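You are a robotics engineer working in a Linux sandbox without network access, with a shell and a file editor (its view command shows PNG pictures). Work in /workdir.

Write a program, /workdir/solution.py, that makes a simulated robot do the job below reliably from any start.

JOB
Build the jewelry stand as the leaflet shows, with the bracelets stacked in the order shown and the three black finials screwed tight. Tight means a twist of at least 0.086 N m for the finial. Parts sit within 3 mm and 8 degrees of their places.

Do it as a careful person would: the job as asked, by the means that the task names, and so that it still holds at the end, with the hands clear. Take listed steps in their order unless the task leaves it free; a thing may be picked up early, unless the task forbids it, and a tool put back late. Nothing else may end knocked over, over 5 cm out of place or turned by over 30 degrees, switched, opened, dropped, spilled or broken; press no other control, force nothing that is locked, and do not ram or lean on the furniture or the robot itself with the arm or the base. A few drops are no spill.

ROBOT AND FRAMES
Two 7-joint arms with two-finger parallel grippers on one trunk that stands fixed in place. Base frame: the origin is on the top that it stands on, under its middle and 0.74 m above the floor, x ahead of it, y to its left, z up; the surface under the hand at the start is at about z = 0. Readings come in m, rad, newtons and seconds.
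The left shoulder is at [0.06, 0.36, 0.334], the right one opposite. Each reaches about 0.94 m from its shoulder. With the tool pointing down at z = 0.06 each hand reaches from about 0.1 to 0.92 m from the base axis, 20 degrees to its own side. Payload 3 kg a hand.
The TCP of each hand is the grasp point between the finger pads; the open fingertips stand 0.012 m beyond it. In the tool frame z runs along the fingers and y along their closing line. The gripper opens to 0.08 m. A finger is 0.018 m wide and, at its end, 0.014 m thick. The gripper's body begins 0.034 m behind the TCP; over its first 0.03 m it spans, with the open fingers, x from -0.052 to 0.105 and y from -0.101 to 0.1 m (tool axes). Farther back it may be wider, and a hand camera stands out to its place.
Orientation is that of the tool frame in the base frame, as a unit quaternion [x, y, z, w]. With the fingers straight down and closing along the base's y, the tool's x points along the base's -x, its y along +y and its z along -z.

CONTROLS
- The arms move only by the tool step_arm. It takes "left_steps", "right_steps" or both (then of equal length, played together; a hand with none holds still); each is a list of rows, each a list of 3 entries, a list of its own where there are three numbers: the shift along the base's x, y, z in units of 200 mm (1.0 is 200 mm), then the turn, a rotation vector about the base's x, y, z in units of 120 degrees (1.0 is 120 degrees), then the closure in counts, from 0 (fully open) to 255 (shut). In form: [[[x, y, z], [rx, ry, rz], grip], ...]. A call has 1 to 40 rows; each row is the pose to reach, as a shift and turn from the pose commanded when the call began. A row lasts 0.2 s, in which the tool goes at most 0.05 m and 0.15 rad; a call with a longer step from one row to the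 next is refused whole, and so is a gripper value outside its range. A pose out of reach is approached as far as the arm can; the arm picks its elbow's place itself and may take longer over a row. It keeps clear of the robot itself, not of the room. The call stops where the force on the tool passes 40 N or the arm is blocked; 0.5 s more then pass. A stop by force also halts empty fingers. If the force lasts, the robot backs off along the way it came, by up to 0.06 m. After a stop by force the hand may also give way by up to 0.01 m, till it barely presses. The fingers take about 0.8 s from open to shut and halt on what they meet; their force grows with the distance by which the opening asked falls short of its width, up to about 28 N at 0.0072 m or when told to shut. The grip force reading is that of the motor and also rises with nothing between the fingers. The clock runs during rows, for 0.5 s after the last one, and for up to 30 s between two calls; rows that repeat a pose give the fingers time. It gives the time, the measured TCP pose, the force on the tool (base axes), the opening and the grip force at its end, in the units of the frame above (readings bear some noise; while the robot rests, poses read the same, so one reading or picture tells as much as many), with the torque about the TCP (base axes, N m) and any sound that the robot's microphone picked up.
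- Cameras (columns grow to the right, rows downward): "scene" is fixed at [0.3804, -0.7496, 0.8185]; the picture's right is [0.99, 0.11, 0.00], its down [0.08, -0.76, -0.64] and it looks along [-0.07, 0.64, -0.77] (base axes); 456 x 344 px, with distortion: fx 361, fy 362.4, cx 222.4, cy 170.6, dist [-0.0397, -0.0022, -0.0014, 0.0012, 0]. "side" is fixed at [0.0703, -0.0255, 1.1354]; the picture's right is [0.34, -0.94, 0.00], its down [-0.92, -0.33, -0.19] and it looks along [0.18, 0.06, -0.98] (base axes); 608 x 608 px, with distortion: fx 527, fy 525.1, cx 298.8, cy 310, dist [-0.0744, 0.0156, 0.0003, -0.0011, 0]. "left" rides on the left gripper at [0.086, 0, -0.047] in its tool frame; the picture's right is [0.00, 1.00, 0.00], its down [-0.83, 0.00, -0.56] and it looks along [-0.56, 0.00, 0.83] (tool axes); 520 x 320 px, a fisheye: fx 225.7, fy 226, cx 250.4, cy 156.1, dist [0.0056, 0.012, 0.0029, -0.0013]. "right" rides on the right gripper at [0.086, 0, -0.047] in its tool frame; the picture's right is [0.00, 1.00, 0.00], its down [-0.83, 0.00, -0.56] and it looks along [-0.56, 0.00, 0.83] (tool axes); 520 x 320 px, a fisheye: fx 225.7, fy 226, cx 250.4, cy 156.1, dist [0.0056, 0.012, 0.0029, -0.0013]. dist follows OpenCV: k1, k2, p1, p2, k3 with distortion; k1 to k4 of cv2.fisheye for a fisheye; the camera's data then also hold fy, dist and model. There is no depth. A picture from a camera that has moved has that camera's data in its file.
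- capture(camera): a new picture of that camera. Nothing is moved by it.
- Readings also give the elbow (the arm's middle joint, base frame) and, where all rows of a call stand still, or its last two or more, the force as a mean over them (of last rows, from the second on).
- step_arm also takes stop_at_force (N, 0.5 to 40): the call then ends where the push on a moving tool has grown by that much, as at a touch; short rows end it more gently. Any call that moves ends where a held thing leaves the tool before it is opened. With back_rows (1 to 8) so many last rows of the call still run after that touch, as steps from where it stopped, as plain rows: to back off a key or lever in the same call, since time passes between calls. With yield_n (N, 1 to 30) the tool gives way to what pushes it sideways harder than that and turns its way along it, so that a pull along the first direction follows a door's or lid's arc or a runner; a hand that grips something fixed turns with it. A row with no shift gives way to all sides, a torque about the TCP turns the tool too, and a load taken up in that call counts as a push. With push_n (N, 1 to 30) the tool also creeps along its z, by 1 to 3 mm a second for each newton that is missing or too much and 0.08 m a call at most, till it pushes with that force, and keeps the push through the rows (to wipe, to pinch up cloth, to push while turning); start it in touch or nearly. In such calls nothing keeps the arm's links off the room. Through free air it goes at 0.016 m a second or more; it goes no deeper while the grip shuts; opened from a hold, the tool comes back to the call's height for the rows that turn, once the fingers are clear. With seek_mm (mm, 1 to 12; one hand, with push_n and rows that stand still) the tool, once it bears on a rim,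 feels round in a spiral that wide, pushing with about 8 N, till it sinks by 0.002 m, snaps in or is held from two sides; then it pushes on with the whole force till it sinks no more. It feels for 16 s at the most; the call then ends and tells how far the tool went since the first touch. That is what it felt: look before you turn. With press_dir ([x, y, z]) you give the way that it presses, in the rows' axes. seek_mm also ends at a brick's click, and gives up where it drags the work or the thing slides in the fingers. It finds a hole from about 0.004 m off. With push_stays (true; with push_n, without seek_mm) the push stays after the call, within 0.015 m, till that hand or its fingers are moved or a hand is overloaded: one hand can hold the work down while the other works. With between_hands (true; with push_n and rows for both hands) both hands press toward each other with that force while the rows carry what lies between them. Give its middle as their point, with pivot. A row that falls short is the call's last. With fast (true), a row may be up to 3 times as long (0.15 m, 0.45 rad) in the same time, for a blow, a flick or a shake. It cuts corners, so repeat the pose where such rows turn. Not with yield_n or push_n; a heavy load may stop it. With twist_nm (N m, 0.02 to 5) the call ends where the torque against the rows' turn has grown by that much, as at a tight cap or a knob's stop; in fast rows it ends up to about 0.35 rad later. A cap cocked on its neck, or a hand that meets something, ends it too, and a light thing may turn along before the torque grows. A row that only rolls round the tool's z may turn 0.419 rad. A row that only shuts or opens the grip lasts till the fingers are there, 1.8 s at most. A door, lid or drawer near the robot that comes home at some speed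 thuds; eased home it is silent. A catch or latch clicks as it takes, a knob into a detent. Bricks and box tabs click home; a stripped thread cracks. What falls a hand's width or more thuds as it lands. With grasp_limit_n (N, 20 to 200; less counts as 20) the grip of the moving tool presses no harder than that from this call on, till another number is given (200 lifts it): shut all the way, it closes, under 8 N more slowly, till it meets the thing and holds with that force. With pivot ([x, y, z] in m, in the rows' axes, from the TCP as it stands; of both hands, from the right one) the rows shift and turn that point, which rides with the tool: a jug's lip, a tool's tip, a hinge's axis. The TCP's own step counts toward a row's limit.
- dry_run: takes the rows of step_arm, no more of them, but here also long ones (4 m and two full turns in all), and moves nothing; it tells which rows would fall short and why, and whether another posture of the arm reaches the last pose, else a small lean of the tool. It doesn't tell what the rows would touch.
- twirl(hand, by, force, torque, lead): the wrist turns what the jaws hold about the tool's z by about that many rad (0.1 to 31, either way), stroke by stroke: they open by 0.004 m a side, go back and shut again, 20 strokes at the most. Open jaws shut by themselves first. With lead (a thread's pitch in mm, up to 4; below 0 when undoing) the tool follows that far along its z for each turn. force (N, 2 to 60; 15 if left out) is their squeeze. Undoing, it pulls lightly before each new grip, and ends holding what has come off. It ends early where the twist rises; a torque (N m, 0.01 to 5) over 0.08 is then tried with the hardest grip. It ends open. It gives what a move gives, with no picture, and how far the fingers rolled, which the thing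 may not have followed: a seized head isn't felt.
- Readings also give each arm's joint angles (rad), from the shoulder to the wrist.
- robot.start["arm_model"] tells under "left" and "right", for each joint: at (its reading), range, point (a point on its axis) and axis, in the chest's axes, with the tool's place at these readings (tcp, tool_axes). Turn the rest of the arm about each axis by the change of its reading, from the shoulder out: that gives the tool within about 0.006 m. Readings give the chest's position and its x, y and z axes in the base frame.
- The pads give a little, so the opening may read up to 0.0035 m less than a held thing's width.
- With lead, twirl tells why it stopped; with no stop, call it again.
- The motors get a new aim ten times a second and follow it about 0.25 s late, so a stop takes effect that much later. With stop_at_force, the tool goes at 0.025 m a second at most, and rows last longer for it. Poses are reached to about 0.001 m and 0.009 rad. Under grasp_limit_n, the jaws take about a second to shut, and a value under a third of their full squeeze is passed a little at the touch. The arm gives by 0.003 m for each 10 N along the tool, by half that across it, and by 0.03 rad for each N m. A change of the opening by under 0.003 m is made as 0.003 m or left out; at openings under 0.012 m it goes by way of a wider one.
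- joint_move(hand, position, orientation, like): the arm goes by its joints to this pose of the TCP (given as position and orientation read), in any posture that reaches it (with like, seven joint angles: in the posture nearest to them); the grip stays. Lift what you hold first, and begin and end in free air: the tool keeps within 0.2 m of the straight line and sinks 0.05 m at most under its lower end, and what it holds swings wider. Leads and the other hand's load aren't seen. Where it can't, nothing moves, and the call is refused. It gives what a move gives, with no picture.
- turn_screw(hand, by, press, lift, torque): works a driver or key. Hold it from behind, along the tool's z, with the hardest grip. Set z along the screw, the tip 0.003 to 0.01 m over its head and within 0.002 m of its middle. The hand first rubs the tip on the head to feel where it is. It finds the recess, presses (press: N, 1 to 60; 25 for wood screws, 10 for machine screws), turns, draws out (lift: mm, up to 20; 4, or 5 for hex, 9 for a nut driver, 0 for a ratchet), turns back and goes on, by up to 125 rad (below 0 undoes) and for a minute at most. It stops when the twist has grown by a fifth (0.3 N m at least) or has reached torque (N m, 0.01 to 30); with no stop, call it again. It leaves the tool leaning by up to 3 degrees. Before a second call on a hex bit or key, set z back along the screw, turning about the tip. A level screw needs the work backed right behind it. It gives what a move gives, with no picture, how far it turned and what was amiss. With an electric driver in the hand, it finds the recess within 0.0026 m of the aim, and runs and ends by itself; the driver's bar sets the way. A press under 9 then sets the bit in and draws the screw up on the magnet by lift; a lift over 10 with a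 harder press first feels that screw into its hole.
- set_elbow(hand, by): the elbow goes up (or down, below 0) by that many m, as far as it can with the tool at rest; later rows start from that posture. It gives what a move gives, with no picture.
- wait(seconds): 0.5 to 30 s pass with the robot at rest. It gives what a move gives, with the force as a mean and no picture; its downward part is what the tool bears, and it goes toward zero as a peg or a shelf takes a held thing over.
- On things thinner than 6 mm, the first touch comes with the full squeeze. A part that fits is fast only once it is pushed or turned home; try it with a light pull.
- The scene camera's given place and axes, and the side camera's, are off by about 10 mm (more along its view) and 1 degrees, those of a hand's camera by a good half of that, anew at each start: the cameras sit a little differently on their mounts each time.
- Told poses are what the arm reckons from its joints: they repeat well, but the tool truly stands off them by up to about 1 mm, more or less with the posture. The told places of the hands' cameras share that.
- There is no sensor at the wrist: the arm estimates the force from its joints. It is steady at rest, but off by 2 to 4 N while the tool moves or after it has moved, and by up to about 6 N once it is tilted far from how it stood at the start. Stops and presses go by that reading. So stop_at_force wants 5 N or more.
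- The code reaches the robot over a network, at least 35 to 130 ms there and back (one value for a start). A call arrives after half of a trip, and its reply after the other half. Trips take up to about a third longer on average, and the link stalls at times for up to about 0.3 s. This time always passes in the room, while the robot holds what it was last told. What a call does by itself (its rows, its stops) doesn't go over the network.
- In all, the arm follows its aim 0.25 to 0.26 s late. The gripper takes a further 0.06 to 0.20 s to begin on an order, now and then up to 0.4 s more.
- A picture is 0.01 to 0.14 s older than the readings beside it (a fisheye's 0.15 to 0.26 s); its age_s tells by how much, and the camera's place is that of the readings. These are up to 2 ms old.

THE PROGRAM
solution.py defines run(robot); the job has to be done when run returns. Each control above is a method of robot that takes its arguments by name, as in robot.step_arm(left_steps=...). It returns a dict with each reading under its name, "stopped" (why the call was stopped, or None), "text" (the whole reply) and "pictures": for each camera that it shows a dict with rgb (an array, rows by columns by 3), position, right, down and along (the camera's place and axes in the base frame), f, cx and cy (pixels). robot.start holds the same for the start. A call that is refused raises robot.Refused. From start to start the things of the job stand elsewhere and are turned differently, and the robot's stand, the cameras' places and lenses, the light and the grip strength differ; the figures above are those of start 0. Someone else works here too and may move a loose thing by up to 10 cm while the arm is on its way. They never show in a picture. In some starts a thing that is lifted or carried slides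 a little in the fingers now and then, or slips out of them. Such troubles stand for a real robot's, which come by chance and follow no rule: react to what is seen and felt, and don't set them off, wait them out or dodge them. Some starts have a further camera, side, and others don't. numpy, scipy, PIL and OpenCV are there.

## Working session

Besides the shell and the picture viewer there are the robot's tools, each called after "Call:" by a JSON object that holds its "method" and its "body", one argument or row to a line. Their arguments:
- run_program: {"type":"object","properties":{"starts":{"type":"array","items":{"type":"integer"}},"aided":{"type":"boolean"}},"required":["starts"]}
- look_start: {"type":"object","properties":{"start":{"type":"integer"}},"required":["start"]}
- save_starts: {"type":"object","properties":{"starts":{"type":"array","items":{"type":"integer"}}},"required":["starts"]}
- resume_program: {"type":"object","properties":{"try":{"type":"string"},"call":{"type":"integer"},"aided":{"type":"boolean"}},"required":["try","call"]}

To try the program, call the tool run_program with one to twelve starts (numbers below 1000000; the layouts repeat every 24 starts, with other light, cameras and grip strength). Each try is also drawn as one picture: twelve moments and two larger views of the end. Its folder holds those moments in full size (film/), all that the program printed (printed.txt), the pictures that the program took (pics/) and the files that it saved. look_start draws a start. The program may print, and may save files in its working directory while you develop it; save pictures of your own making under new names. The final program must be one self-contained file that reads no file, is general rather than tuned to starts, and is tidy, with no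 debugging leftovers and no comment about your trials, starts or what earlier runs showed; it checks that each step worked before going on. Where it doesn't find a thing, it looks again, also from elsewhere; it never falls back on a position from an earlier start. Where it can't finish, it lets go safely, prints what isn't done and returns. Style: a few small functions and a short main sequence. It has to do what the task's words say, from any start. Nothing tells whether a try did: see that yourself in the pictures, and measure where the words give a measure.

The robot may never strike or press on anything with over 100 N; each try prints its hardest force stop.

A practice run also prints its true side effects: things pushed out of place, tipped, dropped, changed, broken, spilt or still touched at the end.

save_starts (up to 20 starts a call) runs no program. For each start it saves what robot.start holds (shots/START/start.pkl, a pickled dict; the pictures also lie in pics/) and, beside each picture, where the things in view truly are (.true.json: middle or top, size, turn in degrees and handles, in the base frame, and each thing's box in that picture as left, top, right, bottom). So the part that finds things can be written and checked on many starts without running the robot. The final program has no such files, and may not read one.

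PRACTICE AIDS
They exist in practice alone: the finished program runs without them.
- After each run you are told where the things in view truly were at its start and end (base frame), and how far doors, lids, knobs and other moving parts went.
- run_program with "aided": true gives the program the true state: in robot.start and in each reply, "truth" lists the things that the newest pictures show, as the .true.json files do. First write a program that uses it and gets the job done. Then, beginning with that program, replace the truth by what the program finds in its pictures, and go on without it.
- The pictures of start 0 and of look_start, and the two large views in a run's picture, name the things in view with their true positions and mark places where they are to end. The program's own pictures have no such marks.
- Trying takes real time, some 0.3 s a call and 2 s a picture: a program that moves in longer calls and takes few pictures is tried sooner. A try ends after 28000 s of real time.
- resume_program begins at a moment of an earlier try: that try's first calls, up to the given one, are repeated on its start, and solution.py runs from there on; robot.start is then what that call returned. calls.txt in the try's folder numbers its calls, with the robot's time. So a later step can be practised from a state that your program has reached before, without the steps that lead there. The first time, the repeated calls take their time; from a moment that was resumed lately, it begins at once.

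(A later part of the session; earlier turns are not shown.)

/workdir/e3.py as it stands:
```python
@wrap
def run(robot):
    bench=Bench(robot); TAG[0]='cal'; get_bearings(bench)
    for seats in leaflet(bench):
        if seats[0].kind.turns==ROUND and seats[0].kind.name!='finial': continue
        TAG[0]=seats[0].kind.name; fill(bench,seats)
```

```bash
cd /workdir && wc -l src/*.py dev.py e3.py && cat runs/014_start1/printed.txt | head -30 && cat src/00_head.py src/10_shapes.py src/15_kinds.py
```

```text
   82 src/00_head.py
  150 src/10_shapes.py
   30 src/15_kinds.py
  179 src/20_vision.py
   70 src/30_kin.py
   90 src/40_arm.py
  149 src/50_room.py
  247 src/60_bench.py
  166 src/70_handling.py
   35 src/80_fit.py
  202 src/82_work.py
   28 dev.py
    6 e3.py
 1434 total
None
time_s: 466.0
left_position: [0.1958, 0.3363, 0.0244]
left_orientation: [0.46, 0.804, 0.185, -0.328]
left_ft_force: [1.7, -5.2, -0.2]
left_wrist_torque: [0.79, -0.09, 0.02]
left_gripper_width: 0.0546
left_grip_force: 0.0
left_joint angles: [0.515, 0.225, -0.044, 2.995, -0.602, 0.7, 0.049]
left_elbow: [0.1931, 0.2891, 0.624]
left hand out of reach, approached as far as the arm can: row 13 (row 13: the arm would meet the robot's body; short by 0.005 m and 0.0 rad)
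right_position: [0.3509, -0.503, 0.5301]
right_orientation: [0.225, 0.972, -0.016, 0.069]
right_ft_force: [0.0, 0.3, -0.2]
right_wrist_torque: [-0.08, 0.07, -0.02]
right_gripper_width: 0.0287
right_grip_force: 0.1
right_joint angles: [-0.452, -0.799, -0.003, 2.3, -0.002, 1.501, 0.0]
right_elbow: [-0.0918, -0.286, 0.6131]
left joints allow a turn about the tool's z of: [0.0, 0.0]
chest position: [-0.0001, 0.0, 0.3339]
chest axes: [[1.0, 0.0, 0.0], [0.0, 1.0, 0.0], [0.0, 0.0, 1.0]]
                                                                                                                                                                                                                                                                                                                                                                                                                                                                                                                                                                                                                                                                                                                                                                                                                                                                                                                                                                                                                                                                                                                                                                                                                                                                                                                                                                                                                                                                                                                                                                                                                                                                                                                                                                                                                                                                                                                                                                                           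                                                                                                                                                                                                                                                                                                                                                                                                                                                                                                                                                                                                                                                                                                                                                                                                                                                                                                                                                                                                                                                                                                                             
"""Builds the jewelry stand as its leaflet shows, guided by the two hand cameras."""
from dataclasses import dataclass, field
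from itertools import product

import cv2
import numpy as np
from scipy.optimize import linear_sum_assignment
from scipy.sparse.csgraph import dijkstra
from scipy.spatial import ConvexHull, cKDTree
from scipy.spatial.transform import Rotation

MM, DEG = 0.001, np.pi / 180
X, Y, Z = np.eye(3)
CHANCE = np.random.default_rng(0)


class Trouble(Exception):
    """A step did not work out."""


# ------------------------------------------------------------------ poses (4 x 4 matrices)

def shift(*xyz):
    pose = np.eye(4)
    pose[:3, 3] = np.ravel(xyz)
    return pose


def turn(rotvec):
    pose = np.eye(4)
    pose[:3, :3] = cv2.Rodrigues(np.asarray(rotvec, float))[0]
    return pose


def inv(pose):
    return np.linalg.inv(pose)


def place(pose):
    return pose[..., :3, 3]


def carried(pose, points):
    return points @ pose[:3, :3].T + pose[:3, 3]


def turn_between(a, b):
    return Rotation.from_matrix(b[:3, :3] @ a[:3, :3].T).as_rotvec()


def nudged(pose, step):
    """The pose shifted by step[:3] and turned about its own origin by step[3:]."""
    out = turn(step[3:]) @ pose
    out[:3, 3] = place(pose) + step[:3]
    return out


def step_between(a, b):
    return np.r_[place(b) - place(a), turn_between(a, b)]


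def norm(v):
    return np.linalg.norm(v, axis=-1)


def unit(v):
    return v / (norm(v)[..., None] + 1e-12)


def heading(pose):
    return np.arctan2(pose[1, 0], pose[0, 0])


def lean(pose):
    return np.arccos(np.clip(pose[2, 2], -1, 1))


def downward(yaw, pitch=0.0):
    """The tool pointing down; a positive pitch raises its camera's side."""
    return turn(yaw * Z) @ turn((np.pi + pitch) * Y)


# ------------------------------------------------------------------ shapes (drawn in mm)

class Solid:
    """A convex piece: its faces, points along its edges and points on its skin."""

    def __init__(self, corners, step):
        corners = np.asarray(corners, float) * MM
        hull = ConvexHull(corners)
        normals, edges, skin = hull.equations[:, :3], [], []
        for face, triangle in enumerate(hull.simplices):
            for k, neighbour in enumerate(hull.neighbors[face]):
                if neighbour > face and normals[face] @ normals[neighbour] < 0.99999:
                    a, b = corners[np.delete(triangle, k)]
                    count = max(1, int(norm(b - a) / step))
                    edges += [[a + (b - a) * (i + 0.5) / count, b - a, normals[face], normals[neighbour]]
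                              for i in range(count)]
            count = int(norm(np.ptp(corners[triangle], axis=0)) / (2 * step)) + 1
            mix = [(i, j, count - i - j) for i in range(count + 1) for j in range(count + 1 - i)]
            skin.append(np.array(mix) / count @ corners[triangle])
        skin = np.concatenate([corners] + skin)
        self.skin = skin[np.unique((skin / (1.5 * step)).round(), axis=0, return_index=True)[1]]
        self.faces = hull.equations[np.unique(hull.equations.round(6), axis=0, return_index=True)[1]]
        self.edges, self.middle = np.array(edges), corners.mean(0)
        self.radius, self.bounds = norm(corners - self.middle).max(), (corners.min(0), corners.max(0))

    def hides(self, eye, points, beyond=1.0):
        """Which rays from the eye, drawn out by the factor beyond, pass through the piece."""
        hit = norm(np.cross(unit(points - eye), self.middle - eye)) < self.radius
        slopes = (points[hit] - eye) @ self.faces[:, :3].T + 1e-12
        meets = -(self.faces[:, :3] @ eye + self.faces[:, 3] + 0.1 * MM) / slopes
        hit[hit] = (np.where(slopes < 0, meets, 0).max(1)
                    < np.where(slopes > 0, meets, beyond).min(1, initial=beyond))
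        return hit


class Shape:
    """Convex pieces of one colour and the rims on them. Where the pieces are fused, only the rims show."""

    def __init__(self, colour, pieces, rims=(), step=1.5, fused=False):
        self.colour = colour
        self.solids, rims = ([Solid(corners, step * MM) for corners in group] for group in (pieces, rims))
        self.edges = np.concatenate([s.edges for s in (rims if fused else self.solids + rims)])
        self.skin = np.concatenate([s.skin for s in self.solids])
        self.middle = (self.skin.min(0) + self.skin.max(0)) / 2
        self.radius = norm(self.skin - self.middle).max()

    def hides(self, eye, points, beyond=1.0):
        hit = norm(np.cross(unit(points - eye), self.middle - eye)) < self.radius
        if hit.any():
            hit[hit] = np.any([s.hides(eye, points[hit], beyond) for s in self.solids], axis=0)
        return hit

    def edges_seen(self, eye, outline_only):
        """Points on the edges that show from the eye, with the directions along and out of them."""
        points, along, left, right = self.edges.transpose(1, 0, 2)
        facing = [((eye - points) * normal).sum(1) > 0 for normal in (left, right)]
        crease = facing[0] & facing[1] & ((left * right).sum(1) < 0.5)
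        shown = (facing[0] != facing[1]) | (crease & (not outline_only))
        points, along = points[shown], along[shown]
        out = unit(np.cross(along, points - eye))
        out *= np.where((out * (left + right)[shown]).sum(1) < 0, -1, 1)[:, None]
        hidden = self.hides(eye, points + 0.5 * MM * out, 9.0) if outline_only else self.hides(eye, points)
        return points[~hidden], along[~hidden], out[~hidden]


def block(length, width, low, high, x=0, y=0):
    return list(product((x - length / 2, x + length / 2), (y - width / 2, y + width / 2), (low, high)))


def lathed(profile, x=0, y=0, angles=np.arange(32) * np.pi / 16):
    return [(x + r * np.cos(a), y + r * np.sin(a), z) for r, z in profile for a in angles]


def square_rim(width, z, x=0, y=0):
    return block(width, width, z, z + 0.02, x, y)


def round_rim(radius, z, x=0, y=0):
    return lathed([(radius, z), (radius, z + 0.02)], x, y)


def bracelet_shape(colour):
    section = [(31.7, 0), (37.2, 0), (38, 0.9), (38, 15.1), (37.2, 16), (31.7, 16)]
    return Shape(colour, [lathed(section, angles=np.array([k, k + 1]) * np.pi / 16) for k in range(32)],
                 [lathed(section), round_rim(31.7, 0), round_rim(31.7, 16)], step=3, fused=True)


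def post_shape(length):
    return Shape("brass", [block(12, 12, 0, length - 19), block(8, 8, length - 19, length - 9.5),
                           lathed([(2.6, length - 9.5), (2.6, length)], angles=np.arange(12) * np.pi / 6)])


ROUND = 24
MAT_TOP, MARBLE_TOP = 6, 18
SOCKETS = {"tall": (-90, 48), "medium": (0, 48), "short": (90, 48)}
POST_LENGTHS = {"tall": 210, "medium": 170, "short": 130}
COLUMN_PEG, CONE_PEGS, RECESS = (-88, -26), [(-12, -32), (36, -32)], (98, -28)
BRACELET_ORDER = ["red", "yellow", "teal"]
HOLDER_SLOTS = [(85, 200), (85, 255), (85, 310)]

SLAB = Shape("marble", [block(276, 140, 0, MARBLE_TOP)], step=4)
FITTINGS = ([block(21, 21, MARBLE_TOP, 40, *at) for at in SOCKETS.values()]
            + [lathed([(6, MARBLE_TOP), (6, 34.5)], *COLUMN_PEG)]
            + [lathed([(4, MARBLE_TOP), (4, 28)], *at) for at in CONE_PEGS])
BASE = Shape("marble", [block(276, 140, 0, MARBLE_TOP)] + FITTINGS, step=2.5,
             rims=[square_rim(13, 40, *at) for at in SOCKETS.values()] + [round_rim(28.3, MARBLE_TOP, *RECESS)])
COLUMN = Shape("purple", [lathed([(27, 0), (27, 58), (24.7, 66), (20.3, 70), (15, 72)])], step=3)
CONE = Shape("pink", [lathed([(14, 0), (14, 14), (4.1, 56), (2, 58)])])
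CUP = Shape("brass", [lathed([(25.8, 0), (27, 1.2), (27, 18)])], [round_rim(23.4, 18)], step=2.5)
BRACELETS = {colour: bracelet_shape(colour) for colour in BRACELET_ORDER}
POSTS = {size: post_shape(length) for size, length in POST_LENGTHS.items()}
BAR = Shape("brass", [block(18, 18, 0, 10)] + [block(47, 9.4, 0, 10, x) for x in (-32.5, 32.5)]
            + [block(6, 9.4, 10, 18, x) for x in (-53, 53)], [square_rim(9.4, 10)])
FINIAL = Shape("black", [lathed([(11.9, 0), (11.9, 13.5), (10, 18.5), (6.8, 21.5), (3.5, 23)])])

# The work place, drawn from the middle of the mat: post holder, two rails and the walls.
MAT = Shape("mat", [block(280, 800, 0, MAT_TOP)], step=4)
RACKS = Shape("wood", [block(33, 148, MAT_TOP, 24, 85, 255)]
              + [block(130, 8, MAT_TOP, 14, -50, y) for y in (205, 275)], step=2)
WALLS = Shape("wall", [block(1000, 10, 0, 900, -100, 650), block(10, 1300, 0, 900, 370)], step=12)
LEAFLET = Shape("marble", [[(x, y, z) for x, z in ((0, 5), (3, 3), (145, 265), (148, 263)) for y in (-210, 210)]],
                step=4)

# The robot's fixed parts: the feet of its arms and the camera mast between them.
FEET = Shape("robot", [lathed([(74, 0), (74, 30), (58, 140), (58, 260)], 60, y)
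                       + block(170, 170, 0, 30, -10, y) for y in (-360, 360)]
             + [lathed([(50, 0), (50, 60)], 30), block(130, 50, 60, 130, 20),
                block(60, 60, 130, 131, 0) + block(60, 60, 900, 901, -250)], step=6)
FINGER = Shape("robot", [block(21, 17, -7, 13.5, 0, 7), block(21, 12, -8, -7, 0, 10) + block(24, 25, -36, -20, 0, 15)])
PALM = Shape("robot", [block(50, 210, -35, -33) + block(66, 210, -100, -60)], step=10)


@dataclass(eq=False)
class Body:
    shape: Shape
    pose: np.ndarray

    @property
    def middle(self):
        return carried(self.pose, self.shape.middle)

    @property
    def skin(self):
        return carried(self.pose, self.shape.skin)

    def hides(self, eye, points):
        back = inv(self.pose)
        return self.shape.hides(carried(back, eye), carried(back, points))


@dataclass(eq=False)
class Kind:
    """A sort of part. Heights are in mm over its foot."""
    name: str
    shape: Shape
    count: int
    width: float  # between the pads
    grip: float  # height at which it is held
    entry: float  # height over its seat at which it first meets it
    snug: float  # height over its seat from which on it must be in line with it
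    turns: int = ROUND  # the ways round in which it fits its seat
    askew: float = 12  # degrees that it may lean when taken and still be fitted straight away


KINDS = {kind.name: kind for kind in [
    Kind("column", COLUMN, 1, 54, 46, 17, 17),
    Kind("cone", CONE, 2, 28, 25.5, 10, 10),
    Kind("cup", CUP, 1, 54, 21.5, 6, 6),
    *(Kind(f"{colour} bracelet", BRACELETS[colour], 1, 76, 21, 72, 6) for colour in BRACELET_ORDER),
    *(Kind(f"{size} post", POSTS[size], 1, 12, length - 30, 22, 22, 4) for size, length in POST_LENGTHS.items()),
    Kind("bar", BAR, 3, 18, 13.5, 19, 10, 2, askew=0.5),
    Kind("finial", FINIAL, 3, 23.8, 19.5, 9, 9, askew=0.5)]}


class Part(Body):
    def __init__(self, kind, pose):
        super().__init__(kind.shape, pose)
        self.kind, self.moves = kind, 0
```

```bash
cd /workdir && cat src/20_vision.py src/30_kin.py
```

```text
# ------------------------------------------------------------------ pictures

def ramp(value, none, full):
    return np.clip((value - none) / (full - none), 0, 1)


class View:
    """A picture of a hand's camera, with the pose of the tool that took it."""

    def __init__(self, arm, picture, tool, opening):
        self.arm, self.picture, self.tool, self.opening = arm, picture, tool, opening
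        self.light = cv2.GaussianBlur((np.float32(picture["rgb"]) / 255) ** 2.2, (0, 0), 0.6)
        self.maps = {}

    @property
    def eye(self):
        return self.tool @ self.arm.mount

    def pixels(self, points):
        lens, local = self.picture, carried(inv(self.eye), points)
        angle = np.arctan2(norm(local[:, :2]), local[:, 2])
        spread = angle * np.polyval([*lens["dist"][::-1], 1], np.minimum(angle, 1.5) ** 2)
        return unit(local[:, :2]) * spread[:, None] * [lens["f"], lens["fy"]] + [lens["cx"], lens["cy"]]

    def sees(self, points, others=()):
        """Which points lie in the picture with neither the hand nor another body in front."""
        lens, pixels = self.picture, self.pixels(points)
        shown = (((pixels > 3) & (pixels < np.subtract(self.light.shape[1::-1], 4))).all(1)
                 & (norm(pixels - [lens["cx"], lens["cy"]]) < 1.06 * lens["f"]))
        hand = [Body(FINGER, self.tool @ turn(side * Z) @ shift(0, self.opening / 2, 0)) for side in (0, np.pi)]
        for body in [*hand, Body(PALM, self.tool), *others]:
            shown[shown] = ~body.hides(place(self.eye), points[shown])
        return shown

    def likeness(self, colour):
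        """How well each pixel agrees with a material's colour, from 0 to 1."""
        if colour not in self.maps:
            r, g, b = np.log(255 * self.light ** (1 / 2.2) + 8).transpose(2, 0, 1)
            red, yellow = r - g, g - b
            mat = (red < -0.03) & (red > -0.3) & (yellow > 0.15) & (g > 4.3)
            if mat.sum() > 2000:
                red, yellow = red - np.median(red[mat]) - 0.13, yellow - np.median(yellow[mat]) + 0.30
            bright = np.maximum(r, g)
            lit = ramp(bright - np.percentile(bright, 70), -1.0, -0.5)
            gold = ramp(yellow, 0.48, 0.75) * ramp(red, -0.08, 0.02) * ramp(red, 0.95, 0.75)
            self.maps[colour] = np.float32({
                "mat": ramp(red, 0.1, -0.05) * ramp(red, -0.45, -0.3) * ramp(yellow, 0.12, 0.2),
                "marble": ramp(red, -0.08, -0.02) * ramp(red, 0.26, 0.19) * ramp(yellow, 0.32, 0.23) * lit,
                "brass": np.maximum(gold, 0.5 * ramp(g, 5.45, 5.55)),
                "yellow": gold,
                "red": ramp(red, 0.45, 0.8) * ramp(yellow, -0.15, 0) * ramp(red - yellow, 0.1, 0.3),
                "teal": ramp(red, -0.22, -0.5),
                "pink": ramp(red - yellow, 0, 0.15) * ramp(red, 0.15, 0.27) * ramp(red, 0.75, 0.6)
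                * ramp(yellow, -0.15, -0.05),
                "purple": ramp(red - yellow, 0, 0.25) * ramp(yellow + 0.25 * lit, 0.25, 0.1),
                "black": ramp(bright - np.percentile(bright, 70), -0.65, -1.0) * ramp(red, -0.06, 0.02)
                * ramp(red, 0.45, 0.3) * ramp(yellow, 0.55, 0.4) * ramp(yellow, -0.15, -0.05),
            }[colour])
        return self.maps[colour]


def sampled(image, pixels):
    pixels = np.float32(pixels)
    return cv2.remap(image, pixels[..., 0], pixels[..., 1], cv2.INTER_CUBIC)


def coloured(points, colour, views, others=()):
    """How well the points agree with a colour in the views that see them."""
    values = np.concatenate([sampled(view.likeness(colour), view.pixels(points)[None])[0][view.sees(points, others)]
                             for view in views])
    return values.sum() / max(1, len(values))


def edge_matches(body, view, reach, by_colour, others):
    """Points on the body's edges, how far out (px) the picture has each edge, how clearly, and its length."""
    points, along, out = body.shape.edges_seen(carried(inv(body.pose), place(view.eye)), by_colour)
    points, along, out = carried(body.pose, points), along @ body.pose[:3, :3].T, out @ body.pose[:3, :3].T
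    shown = view.sees(points, others)
    if not shown.any():
        return np.zeros((0, 3)), np.zeros((0, 3)), np.zeros(0), np.zeros(0), np.zeros(0)
    points, along, out = points[shown], along[shown], out[shown]
    pixels = view.pixels(points)
    rates = np.stack([(view.pixels(points + 1e-5 * axis) - pixels) / 1e-5 for axis in (X, Y, Z)], axis=2)
    tangent = unit(np.einsum("nij,nj->ni", rates, along))
    normal = tangent[:, ::-1] * [1, -1]
    normal *= np.where(np.einsum("ni,nij,nj->n", normal, rates, out) < 0, -1, 1)[:, None]

    offsets = np.arange(-reach - 2, reach + 2.1, 0.5)
    image = view.likeness(body.shape.colour) if by_colour else view.light
    profile = sum(sampled(image, (pixels + k * tangent)[:, None] + offsets[:, None] * normal[:, None])
                  for k in (-1, 0, 1)) / 3
    if by_colour:
        strength, offsets = (profile[:, :-4] - profile[:, 4:]) / 0.3, offsets[2:-2]
    else:
        level = np.sqrt(profile.mean((1, 2)) + 0.003)[:, None]
        strength, offsets = norm(profile[:, 2:] - profile[:, :-2]) / level / 0.05, offsets[1:-1]
    before, at, after = strength[:, :-2], strength[:, 1:-1], strength[:, 2:]
    peaks = np.sqrt(at.clip(0)) * (at >= before) * (at >= after) * np.exp(-0.7 * (offsets[1:-1] / reach) ** 2)
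    best = np.arange(len(points)), peaks.argmax(1)
    between = (before[best] - after[best]) / (before[best] - 2 * at[best] + after[best] - 1e-9)
    return (points, np.einsum("ni,nij->nj", normal, rates), offsets[1:-1][best[1]] + 0.25 * between.clip(-1, 1),
            ramp(at[best], 0.25, 1) * (peaks[best] > 0), norm(along))


def refine(body, views, doubt, by_colour=(), by_edges=(3, 2, 2, 1.5), others=(), mount=False, axes=np.eye(4)):
    """Move the body, and if asked the camera on its mount, till its edges lie on those in the views.

    doubt is how far the pose may be off: mm along and degrees about the given axes. The other
    figures are the search widths (px) of the rounds. Gives the share of edges that were found.
    """
    first, arm, found = body.pose, views[0].arm, 0.0
    others = [other for other in others if other is not body]
    spread = np.r_[np.multiply(doubt, [MM] * 3 + [DEG] * 3), [0.02 if mount else 1e-7] * 6]
    stiffness = np.kron(np.eye(4), axes[:3, :3]) / spread
    stiffness = stiffness @ stiffness.T
    for colour, reach in [(True, r) for r in by_colour] + [(False, r) for r in by_edges]:
        rows, gaps, clarity, telling = [], [], [], []
        for view in views:
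            points, rate, gap, clear, length = edge_matches(body, view, reach, colour, others)
            rows.append(np.c_[rate, np.cross(points - place(body.pose), rate), -rate @ view.tool[:3, :3],
                              -np.cross(points - place(view.eye), rate) @ view.tool[:3, :3]])
            gaps, clarity = np.r_[gaps, gap], np.r_[clarity, clear]
            telling = np.r_[telling, 1 / length.clip(0.008, 0.06)]
        if len(gaps) < 12:
            return 0.0
        rows, step = np.concatenate(rows), np.zeros(12)
        pull = stiffness @ np.r_[step_between(body.pose, first), np.zeros(6)]
        for scale in np.geomspace(1, 0.22, 7) * reach:
            weights = 0.5 * clarity / (1 + ((gaps - rows @ step) / scale) ** 2) / max(1, reach / 2) ** 2
            step = np.linalg.solve((rows.T * weights) @ rows + stiffness, (rows.T * weights) @ gaps + pull)
        body.pose = nudged(body.pose, step[:6])
        if mount:
            arm.mount = nudged(arm.mount, step[6:])
        found = np.average(clarity * np.exp(-0.5 * ((gaps - rows @ step) / 0.7) ** 2), weights=telling)
    return found


CELL = 2 * MM
FLOOR = np.mgrid[-0.06:0.66:CELL, -0.8:0.9:CELL].transpose(1, 2, 0)


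def floor_map(views, colour, height, others):
    """The likeness of a colour over a level plane, as the views that see each spot agree on it."""
    points = np.c_[FLOOR.reshape(-1, 2), np.full(FLOOR.size // 2, height)].reshape(*FLOOR.shape[:2], 3)
    total, weight = 0, 0.02
    for view in views:
        coarse = points[::2, ::2].reshape(-1, 3)
        trust = view.sees(coarse, others) * unit(place(view.eye) - coarse)[:, 2] ** 2
        trust = cv2.resize(trust.reshape(points[::2, ::2].shape[:2]), FLOOR.shape[1::-1])
        pixels = view.pixels(points.reshape(-1, 3)).reshape(FLOOR.shape)
        total, weight = total + trust * sampled(view.likeness(colour), pixels), weight + trust
    return np.float32(total / weight)


def footprint_matches(floor, shape, rest, yaws, count):
    """The best places for a shape that rests so, at any of the yaws: (score, pose), best first."""
    half, scores = int(shape.radius / CELL) + 9, []
    for yaw in yaws:
        mask = np.zeros((2 * half + 1,) * 2, np.uint8)
        for solid in shape.solids:
            cells = carried(turn(yaw * Z) @ rest, solid.skin - shape.middle)[:, 1::-1] / CELL + half
            cv2.fillConvexPoly(mask, cv2.convexHull(np.int32(cells.round())), 1)
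        apart = cv2.distanceTransform(1 - mask, cv2.DIST_L2, 3)
        border = (apart > 2) & (apart < 7)
        scores.append(cv2.filter2D(floor, -1, np.float32(mask / mask.sum() - border / border.sum()),
                                   borderType=cv2.BORDER_CONSTANT))
    best, which, matches = np.max(scores, axis=0), np.argmax(scores, axis=0), []
    height = -carried(rest, shape.skin - shape.middle)[:, 2].min()
    for _ in range(count):
        cell = np.unravel_index(best.argmax(), best.shape)
        pose = shift(*FLOOR[cell], height) @ turn(yaws[which[cell]] * Z) @ rest @ shift(-shape.middle)
        matches.append((best[cell], pose))
        taken = np.zeros(best.shape, np.uint8)
        cells = (carried(pose, shape.skin)[:, :2] - FLOOR[0, 0]) / CELL
        cv2.fillConvexPoly(taken, cv2.convexHull(np.int32(cells[:, ::-1].round())), 1)
        best[cv2.dilate(taken, np.ones((9, 9))) > 0] = -1
    return matches


# ------------------------------------------------------------------ the arm's joints

UPPER_ARM, FOREARM = np.array([0.0825, 0, 0.316]), np.array([-0.0825, 0, 0.384])
WRIST_OFFSET, TOOL_LENGTH = 0.088, 0.207


def spins(axis, angles):
    x, y, z = axis
    cross = np.array([[0, -z, y], [z, 0, -x], [-y, x, 0]])
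    angles = np.asarray(angles)[:, None, None]
    return np.eye(3) + np.sin(angles) * cross + (1 - np.cos(angles)) * (cross @ cross)


class Linkage:
    """Forward and inverse kinematics of one arm, for many postures at once."""

    def __init__(self, model, chest):
        self.shoulder = np.add(model["point"][0], chest)
        self.low, self.high = np.transpose(model["range"])
        self.mirror = np.sign(model["axis"][0][2])
        self.signs = np.where(np.arange(7) % 2, 1, self.mirror)

    def frames(self, postures):
        """Each joint's axes and origin, and the tool's pose."""
        angles, axes = np.atleast_2d(postures) * self.signs, [np.eye(3)]
        for i in range(7):
            axes.append(axes[-1] @ spins(Y if i % 2 else Z, angles[:, i]))
        elbow = self.shoulder + axes[3] @ UPPER_ARM
        wrist = elbow + axes[4] @ FOREARM
        flange = wrist - WRIST_OFFSET * axes[6][..., 0]
        tools = np.tile(np.eye(4), (len(angles), 1, 1))
        tools[:, :3, :3], tools[:, :3, 3] = axes[7], flange + TOOL_LENGTH * axes[7][..., 2]
        return axes[1:], [self.shoulder + 0 * elbow] * 3 + [elbow, wrist, wrist, flange], tools

    def slack(self, postures):
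        """The least distance of any joint from its limit."""
        return np.minimum(postures - self.low, self.high - postures).min(-1)

    def postures(self, tool):
        """Postures within the joints' ranges that put the tool at this pose."""
        q7 = np.tile(np.linspace(self.low[6], self.high[6], 130) * self.mirror, 2)
        r6 = tool[:3, :3] @ spins(Z, -q7)
        reach = place(tool) - TOOL_LENGTH * tool[:3, 2] + WRIST_OFFSET * r6[..., 0] - self.shoulder
        a, b = norm(UPPER_ARM), norm(FOREARM)
        x, y, z = np.einsum("nij,ni->jn", r6, reach)
        with np.errstate(invalid="ignore"):
            q4 = (np.arccos((norm(reach) ** 2 - a * a - b * b) / (2 * a * b))
                  + np.arccos(UPPER_ARM @ FOREARM / (a * b)))
            seen = spins(Y, -q4) @ UPPER_ARM + FOREARM
            q6 = np.repeat([1, -1], 130) * np.arccos(seen[:, 2] / np.hypot(x, z)) - np.arctan2(x, z)
        q5 = np.arctan2(0, seen[:, 0]) - np.arctan2(y, np.cos(q6) * x + np.sin(q6) * z)
        r3 = r6 @ spins(Y, -q6) @ spins(Z, -q5) @ spins(Y, -q4)
        q = np.c_[np.arctan2(r3[:, 1, 2], r3[:, 0, 2]), np.arccos(np.clip(r3[:, 2, 2], -1, 1)),
                  np.arctan2(r3[:, 2, 1], -r3[:, 2, 0]), q4, q5, q6, q7]
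        q = np.r_[q, q * [1, -1, 1, 1, 1, 1, 1] + [np.pi, 0, np.pi, 0, 0, 0, 0]] * self.signs
        q = self.low + (q - self.low) % (2 * np.pi)
        return q[self.slack(q) > 0]

    def followed(self, posture, tool, count=6):
        """The postures passed while the tool goes straight to a pose with the least joint motion."""
        passed = [posture]
        for left in [*range(count, 0, -1), 1]:
            axes, origins, now = self.frames(passed[-1])
            about = np.array([axes[i][0, :, 1 if i % 2 else 2] for i in range(7)]) * self.signs[:, None]
            jacobian = np.c_[np.cross(about, place(now) - np.concatenate(origins)), about].T
            step = np.linalg.solve(jacobian @ jacobian.T + 1e-5 * np.eye(6), step_between(now[0], tool) / left)
            passed.append(passed[-1] + jacobian.T @ step)
        return np.array(passed)
```

```bash
cd /workdir && cat src/40_arm.py src/50_room.py
```

```text
# ------------------------------------------------------------------ one arm

WIDE = 0.08
# The hand as boxes in the tool's frame (mm): low and high x, y and z.
HAND_BOXES = [(-24, 24, -103, 103, -45, -33.5), (-33, 33, -105, 105, -104, -42), (-54, -30, -19, 19, -84, -42.5),
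              (30, 85, -12, 12, -99, -62), (76, 106, -20, 20, -75, -47), (85, 116, -20, 20, -87, -59),
              (-45, 45, -45, 45, -160, -96), (-72, -20, -72, 72, -155, -118), (-8, 8, -97, 97, -125, -104)]
FINGER_BOXES = [(-9, 9, 0, 14, -8, 12), (-10.5, 10.5, 0, 21, -20, -5), (-11, 11, 0, 27, -36, -18)]
# The links as balls: the joint that they ride on, their middle and their radius (mm).
LINK_BALLS = [(1, 0, 60, 0, 75), (1, 0, -60, 0, 75), (1, 0, 0, 110, 75), (1, 0, 0, 210, 70),
              (3, 0, 50, 0, 72), (3, 0, -50, 0, 72), (3, -82, 0, 100, 70), (3, -82, 0, 190, 75), (3, -82, 0, 280, 90),
              (4, 0, 55, 0, 62), (4, 0, -55, 0, 62), (6, 0, 0, -35, 58), (6, 0, 0, 40, 55)]
HAND_BALLS = [(6, 0, y, 140, 55) for y in (-70, 0, 70)] + [(6, 90, 0, 140, 45), (6, 0, 0, 190, 60)]
BALLS = LINK_BALLS + HAND_BALLS


def hand_boxes(opening):
    """The hand's boxes as low and high corners."""
    hand, finger = (np.reshape(boxes, (-1, 3, 2)).transpose(0, 2, 1) * MM for boxes in (HAND_BOXES, FINGER_BOXES))
    finger = finger + opening / 2 * Y
    return np.sort(np.r_[hand, finger, finger * [1, -1, 1]], axis=1)


def hand_corners(opening):
    return hand_boxes(opening)[:, list(product((0, 1), repeat=3)), range(3)].reshape(-1, 3)


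class Arm:
    """The controls and readings of one arm, and what it holds."""

    def __init__(self, robot, name):
        self.robot, self.name = robot, name
        self.linkage = Linkage(robot.start["arm_model"][name], robot.start["chest position"])
        self.closure, self.load, self.hold = 0, None, None
        self.read(robot.start)
        self.hover = self.tool
        eye = np.eye(4)
        eye[:3] = np.transpose([robot.start["pictures"][name][key] for key in ("right", "down", "along", "position")])
        self.mount = inv(self.tool) @ eye

    def read(self, reply):
        self.tool = shift(reply[f"{self.name}_position"])
        self.tool[:3, :3] = Rotation.from_quat(reply[f"{self.name}_orientation"]).as_matrix()
        self.joints = np.array(reply[f"{self.name}_joint angles"])
        self.force = np.array(reply[f"{self.name}_ft_force"])
        self.opening = reply[f"{self.name}_gripper_width"]
        if self.load:
            self.load.pose = self.tool @ self.hold

    def call(self, control, **arguments):
        try:
            reply = getattr(self.robot, control)(**arguments)
        except self.robot.Refused as refusal:
            raise Trouble(f"{control} was refused: {refusal}")
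        self.read(reply)
        return reply

    def steps(self, steps, **options):
        rows = [[(step[:3] / 0.2).tolist(), (step[3:] / (120 * DEG)).tolist(), self.closure] for step in steps]
        return self.call("step_arm", **{f"{self.name}_steps": rows}, **options)

    def slide(self, tool, pace=0.02, **options):
        """Go straight to a pose, by so many metres a row."""
        step = step_between(self.tool, tool)
        count = min(40, int(max(norm(step[:3]) / pace, norm(step[3:]) / 0.12)) + 1)
        return self.steps([step * (i + 1) / count for i in range(count)], **options)

    def swing(self, posture):
        tool = self.linkage.frames(posture)[2][0]
        reply = self.call("joint_move", hand=self.name, position=place(tool).tolist(),
                          orientation=Rotation.from_matrix(tool[:3, :3]).as_quat().tolist(), like=posture.tolist())
        self.hover = self.tool
        if norm(place(tool) - place(self.tool)) > 5 * MM:
            raise Trouble(f"the {self.name} arm stopped on its way: {reply['stopped']}")

    def grip(self, opening):
        self.closure = int(np.clip(255 * (1 - opening / WIDE), 0, 255))
        self.steps([np.zeros(6)])

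    def look(self):
        self.call("wait", seconds=0.5)
        return View(self, self.robot.capture(camera=self.name)["pictures"][self.name], self.tool, self.opening)

    def balls(self, postures, table):
        """The middles of the balls in each posture, and their radii."""
        axes, origins, _ = self.linkage.frames(postures)
        middles = [origins[joint] + axes[joint] @ np.multiply(middle, MM) for joint, *middle, _ in table]
        return np.stack(middles, axis=1), np.array(table)[:, 4] * MM


# ------------------------------------------------------------------ keeping clear

FAR, RULED_OUT = 0.03, (np.inf, None)


def cheapest(options, price, near_enough=0.05):
    """Of (cost, option) pairs, the one that costs least once price has added to it or ruled it out."""
    best = np.inf, None
    for cost, option in sorted(options, key=lambda pair: pair[0]):
        if cost > best[0] - near_enough:
            break
        extra, result = price(option)
        if cost + extra < best[0]:
            best = cost + extra, result
    return best


class Room:
    """The free space round one arm, and the ways through it."""

    def __init__(self, bench, arm, without=None, parked=False):
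        self.bench, self.arm = bench, arm
        moving = [without] + [hand.load for hand in bench.arms]
        self.tree = cKDTree(np.concatenate([body.skin for body in bench.bodies() if body not in moving]))
        self.points = self.tree.data.T.copy()
        other = bench.other(arm)
        (self.middles,), self.radii = other.balls(bench.parking(other) if parked else other.joints, BALLS)

    def hand_gap(self, tool, opening, touching_down=False):
        """The hand's distance from all things and, unless it is touching down, from the ground."""
        boxes, corners = hand_boxes(opening), carried(tool, hand_corners(opening))
        height = (corners[:, 2] - self.bench.ground(corners)).min()
        if height < MM:
            return 0
        near = np.all([(row > low - FAR) & (row < high + FAR)
                       for row, low, high in zip(self.points, corners.min(0), corners.max(0))], axis=0)
        points = np.float32(tool[:3, :3].T @ (np.c_[self.points[:, near], self.middles.T] - tool[:3, 3:]))
        squares = np.min([((points - np.minimum(np.maximum(points, low), high)) ** 2).sum(0)
                          for low, high in np.float32(boxes[..., None])], axis=0)
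        gap = (np.sqrt(squares) - np.r_[np.zeros(near.sum()), self.radii]).min()
        return min(gap, FAR, FAR if touching_down else height)

    def body_gap(self, body):
        return min(FAR, self.tree.query(body.skin, distance_upper_bound=FAR)[0].min())

    def link_gaps(self, postures):
        middles, radii = self.arm.balls(postures, BALLS)
        links, hand = slice(4, len(LINK_BALLS)), slice(len(LINK_BALLS), None)
        to_things = self.tree.query(middles[:, links], distance_upper_bound=0.1 + FAR)[0] - radii[links]
        to_other = norm(middles[:, :, None] - self.middles) - self.radii - radii[:, None]
        to_itself = norm(middles[:, hand, None] - middles[:, None, :4]) - radii[:4] - radii[hand, None] + 0.02
        return np.min([to_things.min(1), to_other.min((1, 2)), to_itself.min((1, 2))], axis=0).clip(max=FAR)

    def gap(self, posture):
        """The least distance of the arm and its load from anything."""
        arm, tool = self.arm, self.arm.linkage.frames(posture)[2][0]
        gap = min(self.hand_gap(tool, arm.opening), self.link_gaps(posture)[0])
        if arm.load:
            load = Body(arm.load.shape, tool @ arm.hold)
            gap = min(gap, self.body_gap(load), load.skin[:, 2].min() - MAT_TOP * MM)
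        return gap

    def posture_for(self, tool, onward=None):
        """(strain, posture) for a pose from which the tool can go straight on to another."""
        linkage = self.arm.linkage
        postures = linkage.postures(tool)
        postures = postures[(linkage.slack(postures) > 0.04) & (abs(postures[:, [2, 4]]) < 1.2).all(1)]
        if len(postures):
            gaps = self.link_gaps(postures)
            strain = (postures[:, [2, 4]] ** 2).sum(1) + ramp(linkage.slack(postures), 0.3, 0) ** 2 + 1 - gaps / FAR
            for i in [i for i in np.argsort(strain) if gaps[i] > 10 * MM][:6:2]:
                passed = postures[[i]] if onward is None else linkage.followed(postures[i], onward, 3)
                if linkage.slack(passed).min() > 0.03 and self.link_gaps(passed).min() > 5 * MM:
                    return strain[i], postures[i]
        return RULED_OUT

    def passable(self, start, end, margin):
        """Whether the joints can turn evenly from one posture to another."""
        coarse = self.arm.linkage.frames(np.linspace(start, end, 9))[2]
        ends = place(coarse[[0, -1]])
        if (place(coarse)[:, 2].min() < ends[:, 2].min() - 0.03
                or norm(place(coarse) - np.linspace(*ends, 9)).max() > 0.16):
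            return False
        length = norm(np.diff(place(coarse), axis=0)).sum() + 0.12 * abs(np.diff(coarse[:, :3, :3], axis=0)).max(
            (1, 2)).sum()
        share = 0
        while share < 1:
            gap = self.gap(start + share * (end - start))
            if gap < min(15 * MM, margin + 0.1 * length * min(share, 1 - share)):
                return False
            share += max(0.8 * gap, 4 * MM) / (length + 1e-6)
        return True

    def stops(self, posture):
        """Postures to pass through that hold the tool higher than this one does."""
        linkage = self.arm.linkage
        tool = linkage.frames(posture)[2][0]
        out = unit((place(tool) - linkage.shoulder) * [1, 1, 0])
        raised = [linkage.followed(posture, shift(up * Z + by * out) @ tool)[-1]
                  for up, by in product((0.06, 0.15, 0.27), (0, 0.07, 0.15, -0.12))]
        high = [np.array([side, back, 0, bend, 0, np.pi - bend - back, posture[6]])
                for side, (back, bend) in product((0, 0.6), ((-0.5, 2.3), (-0.3, 1.8)))]
        return [q for q in raised + high if linkage.slack(q) > 0.03 and self.gap(q) > 15 * MM]

    def way_out(self, posture, margin):
        """Postures that lead by small steps from a tight spot up into free air."""
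        linkage, stops = self.arm.linkage, [posture]
        for step in CHANCE.normal([0, 0, 0.03, 0, 0, 0], [0.03, 0.03, 0.02, 0.12, 0.12, 0.2], (150, 6)):
            tool = linkage.frames(stops[-1])[2][0]
            onward = linkage.followed(stops[-1], nudged(tool, step), 2)[-1]
            if (tool[2, 3] < 0.42 and linkage.slack(onward) > 0.04 and abs(onward[[2, 4]]).max() < 1.2
                    and self.gap(onward) > margin / 0.7 and self.passable(stops[-1], onward, margin)):
                stops.append(onward)
        return stops[1:]

    def chain(self, stops, margin):
        """The shortest clear chain of these postures from the second to the first, if there is one."""
        lengths, clear = norm(stops[:, None] - stops) + 0.3, set()
        while True:
            onward, chain = dijkstra(lengths, indices=0, return_predecessors=True)[1], [1]
            if onward[1] < 0:
                return None
            while chain[-1]:
                a, b = chain[-1], onward[chain[-1]]
                if (a, b) not in clear and not self.passable(stops[a], stops[b], margin):
                    lengths[a, b] = lengths[b, a] = np.inf
                    break
                clear.add((a, b))
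                chain.append(b)
            else:
                return stops[chain[1:]]

    def route(self, goal):
        start = self.arm.joints
        stops, margin = [goal, start], 0.7 * min(self.gap(start), self.gap(goal)) - MM
        for more in (lambda _: [], self.stops, *[lambda posture: self.way_out(posture, margin)] * 3):
            stops += more(start) + more(goal)
            chain = self.chain(np.array(stops), margin)
            if chain is not None:
                return chain
        raise Trouble(f"the {self.arm.name} arm has no clear way")

    def travel(self, goal):
        if goal is None:
            raise Trouble(f"the {self.arm.name} arm cannot get there")
        for posture in self.route(goal):
            self.arm.swing(posture)
```

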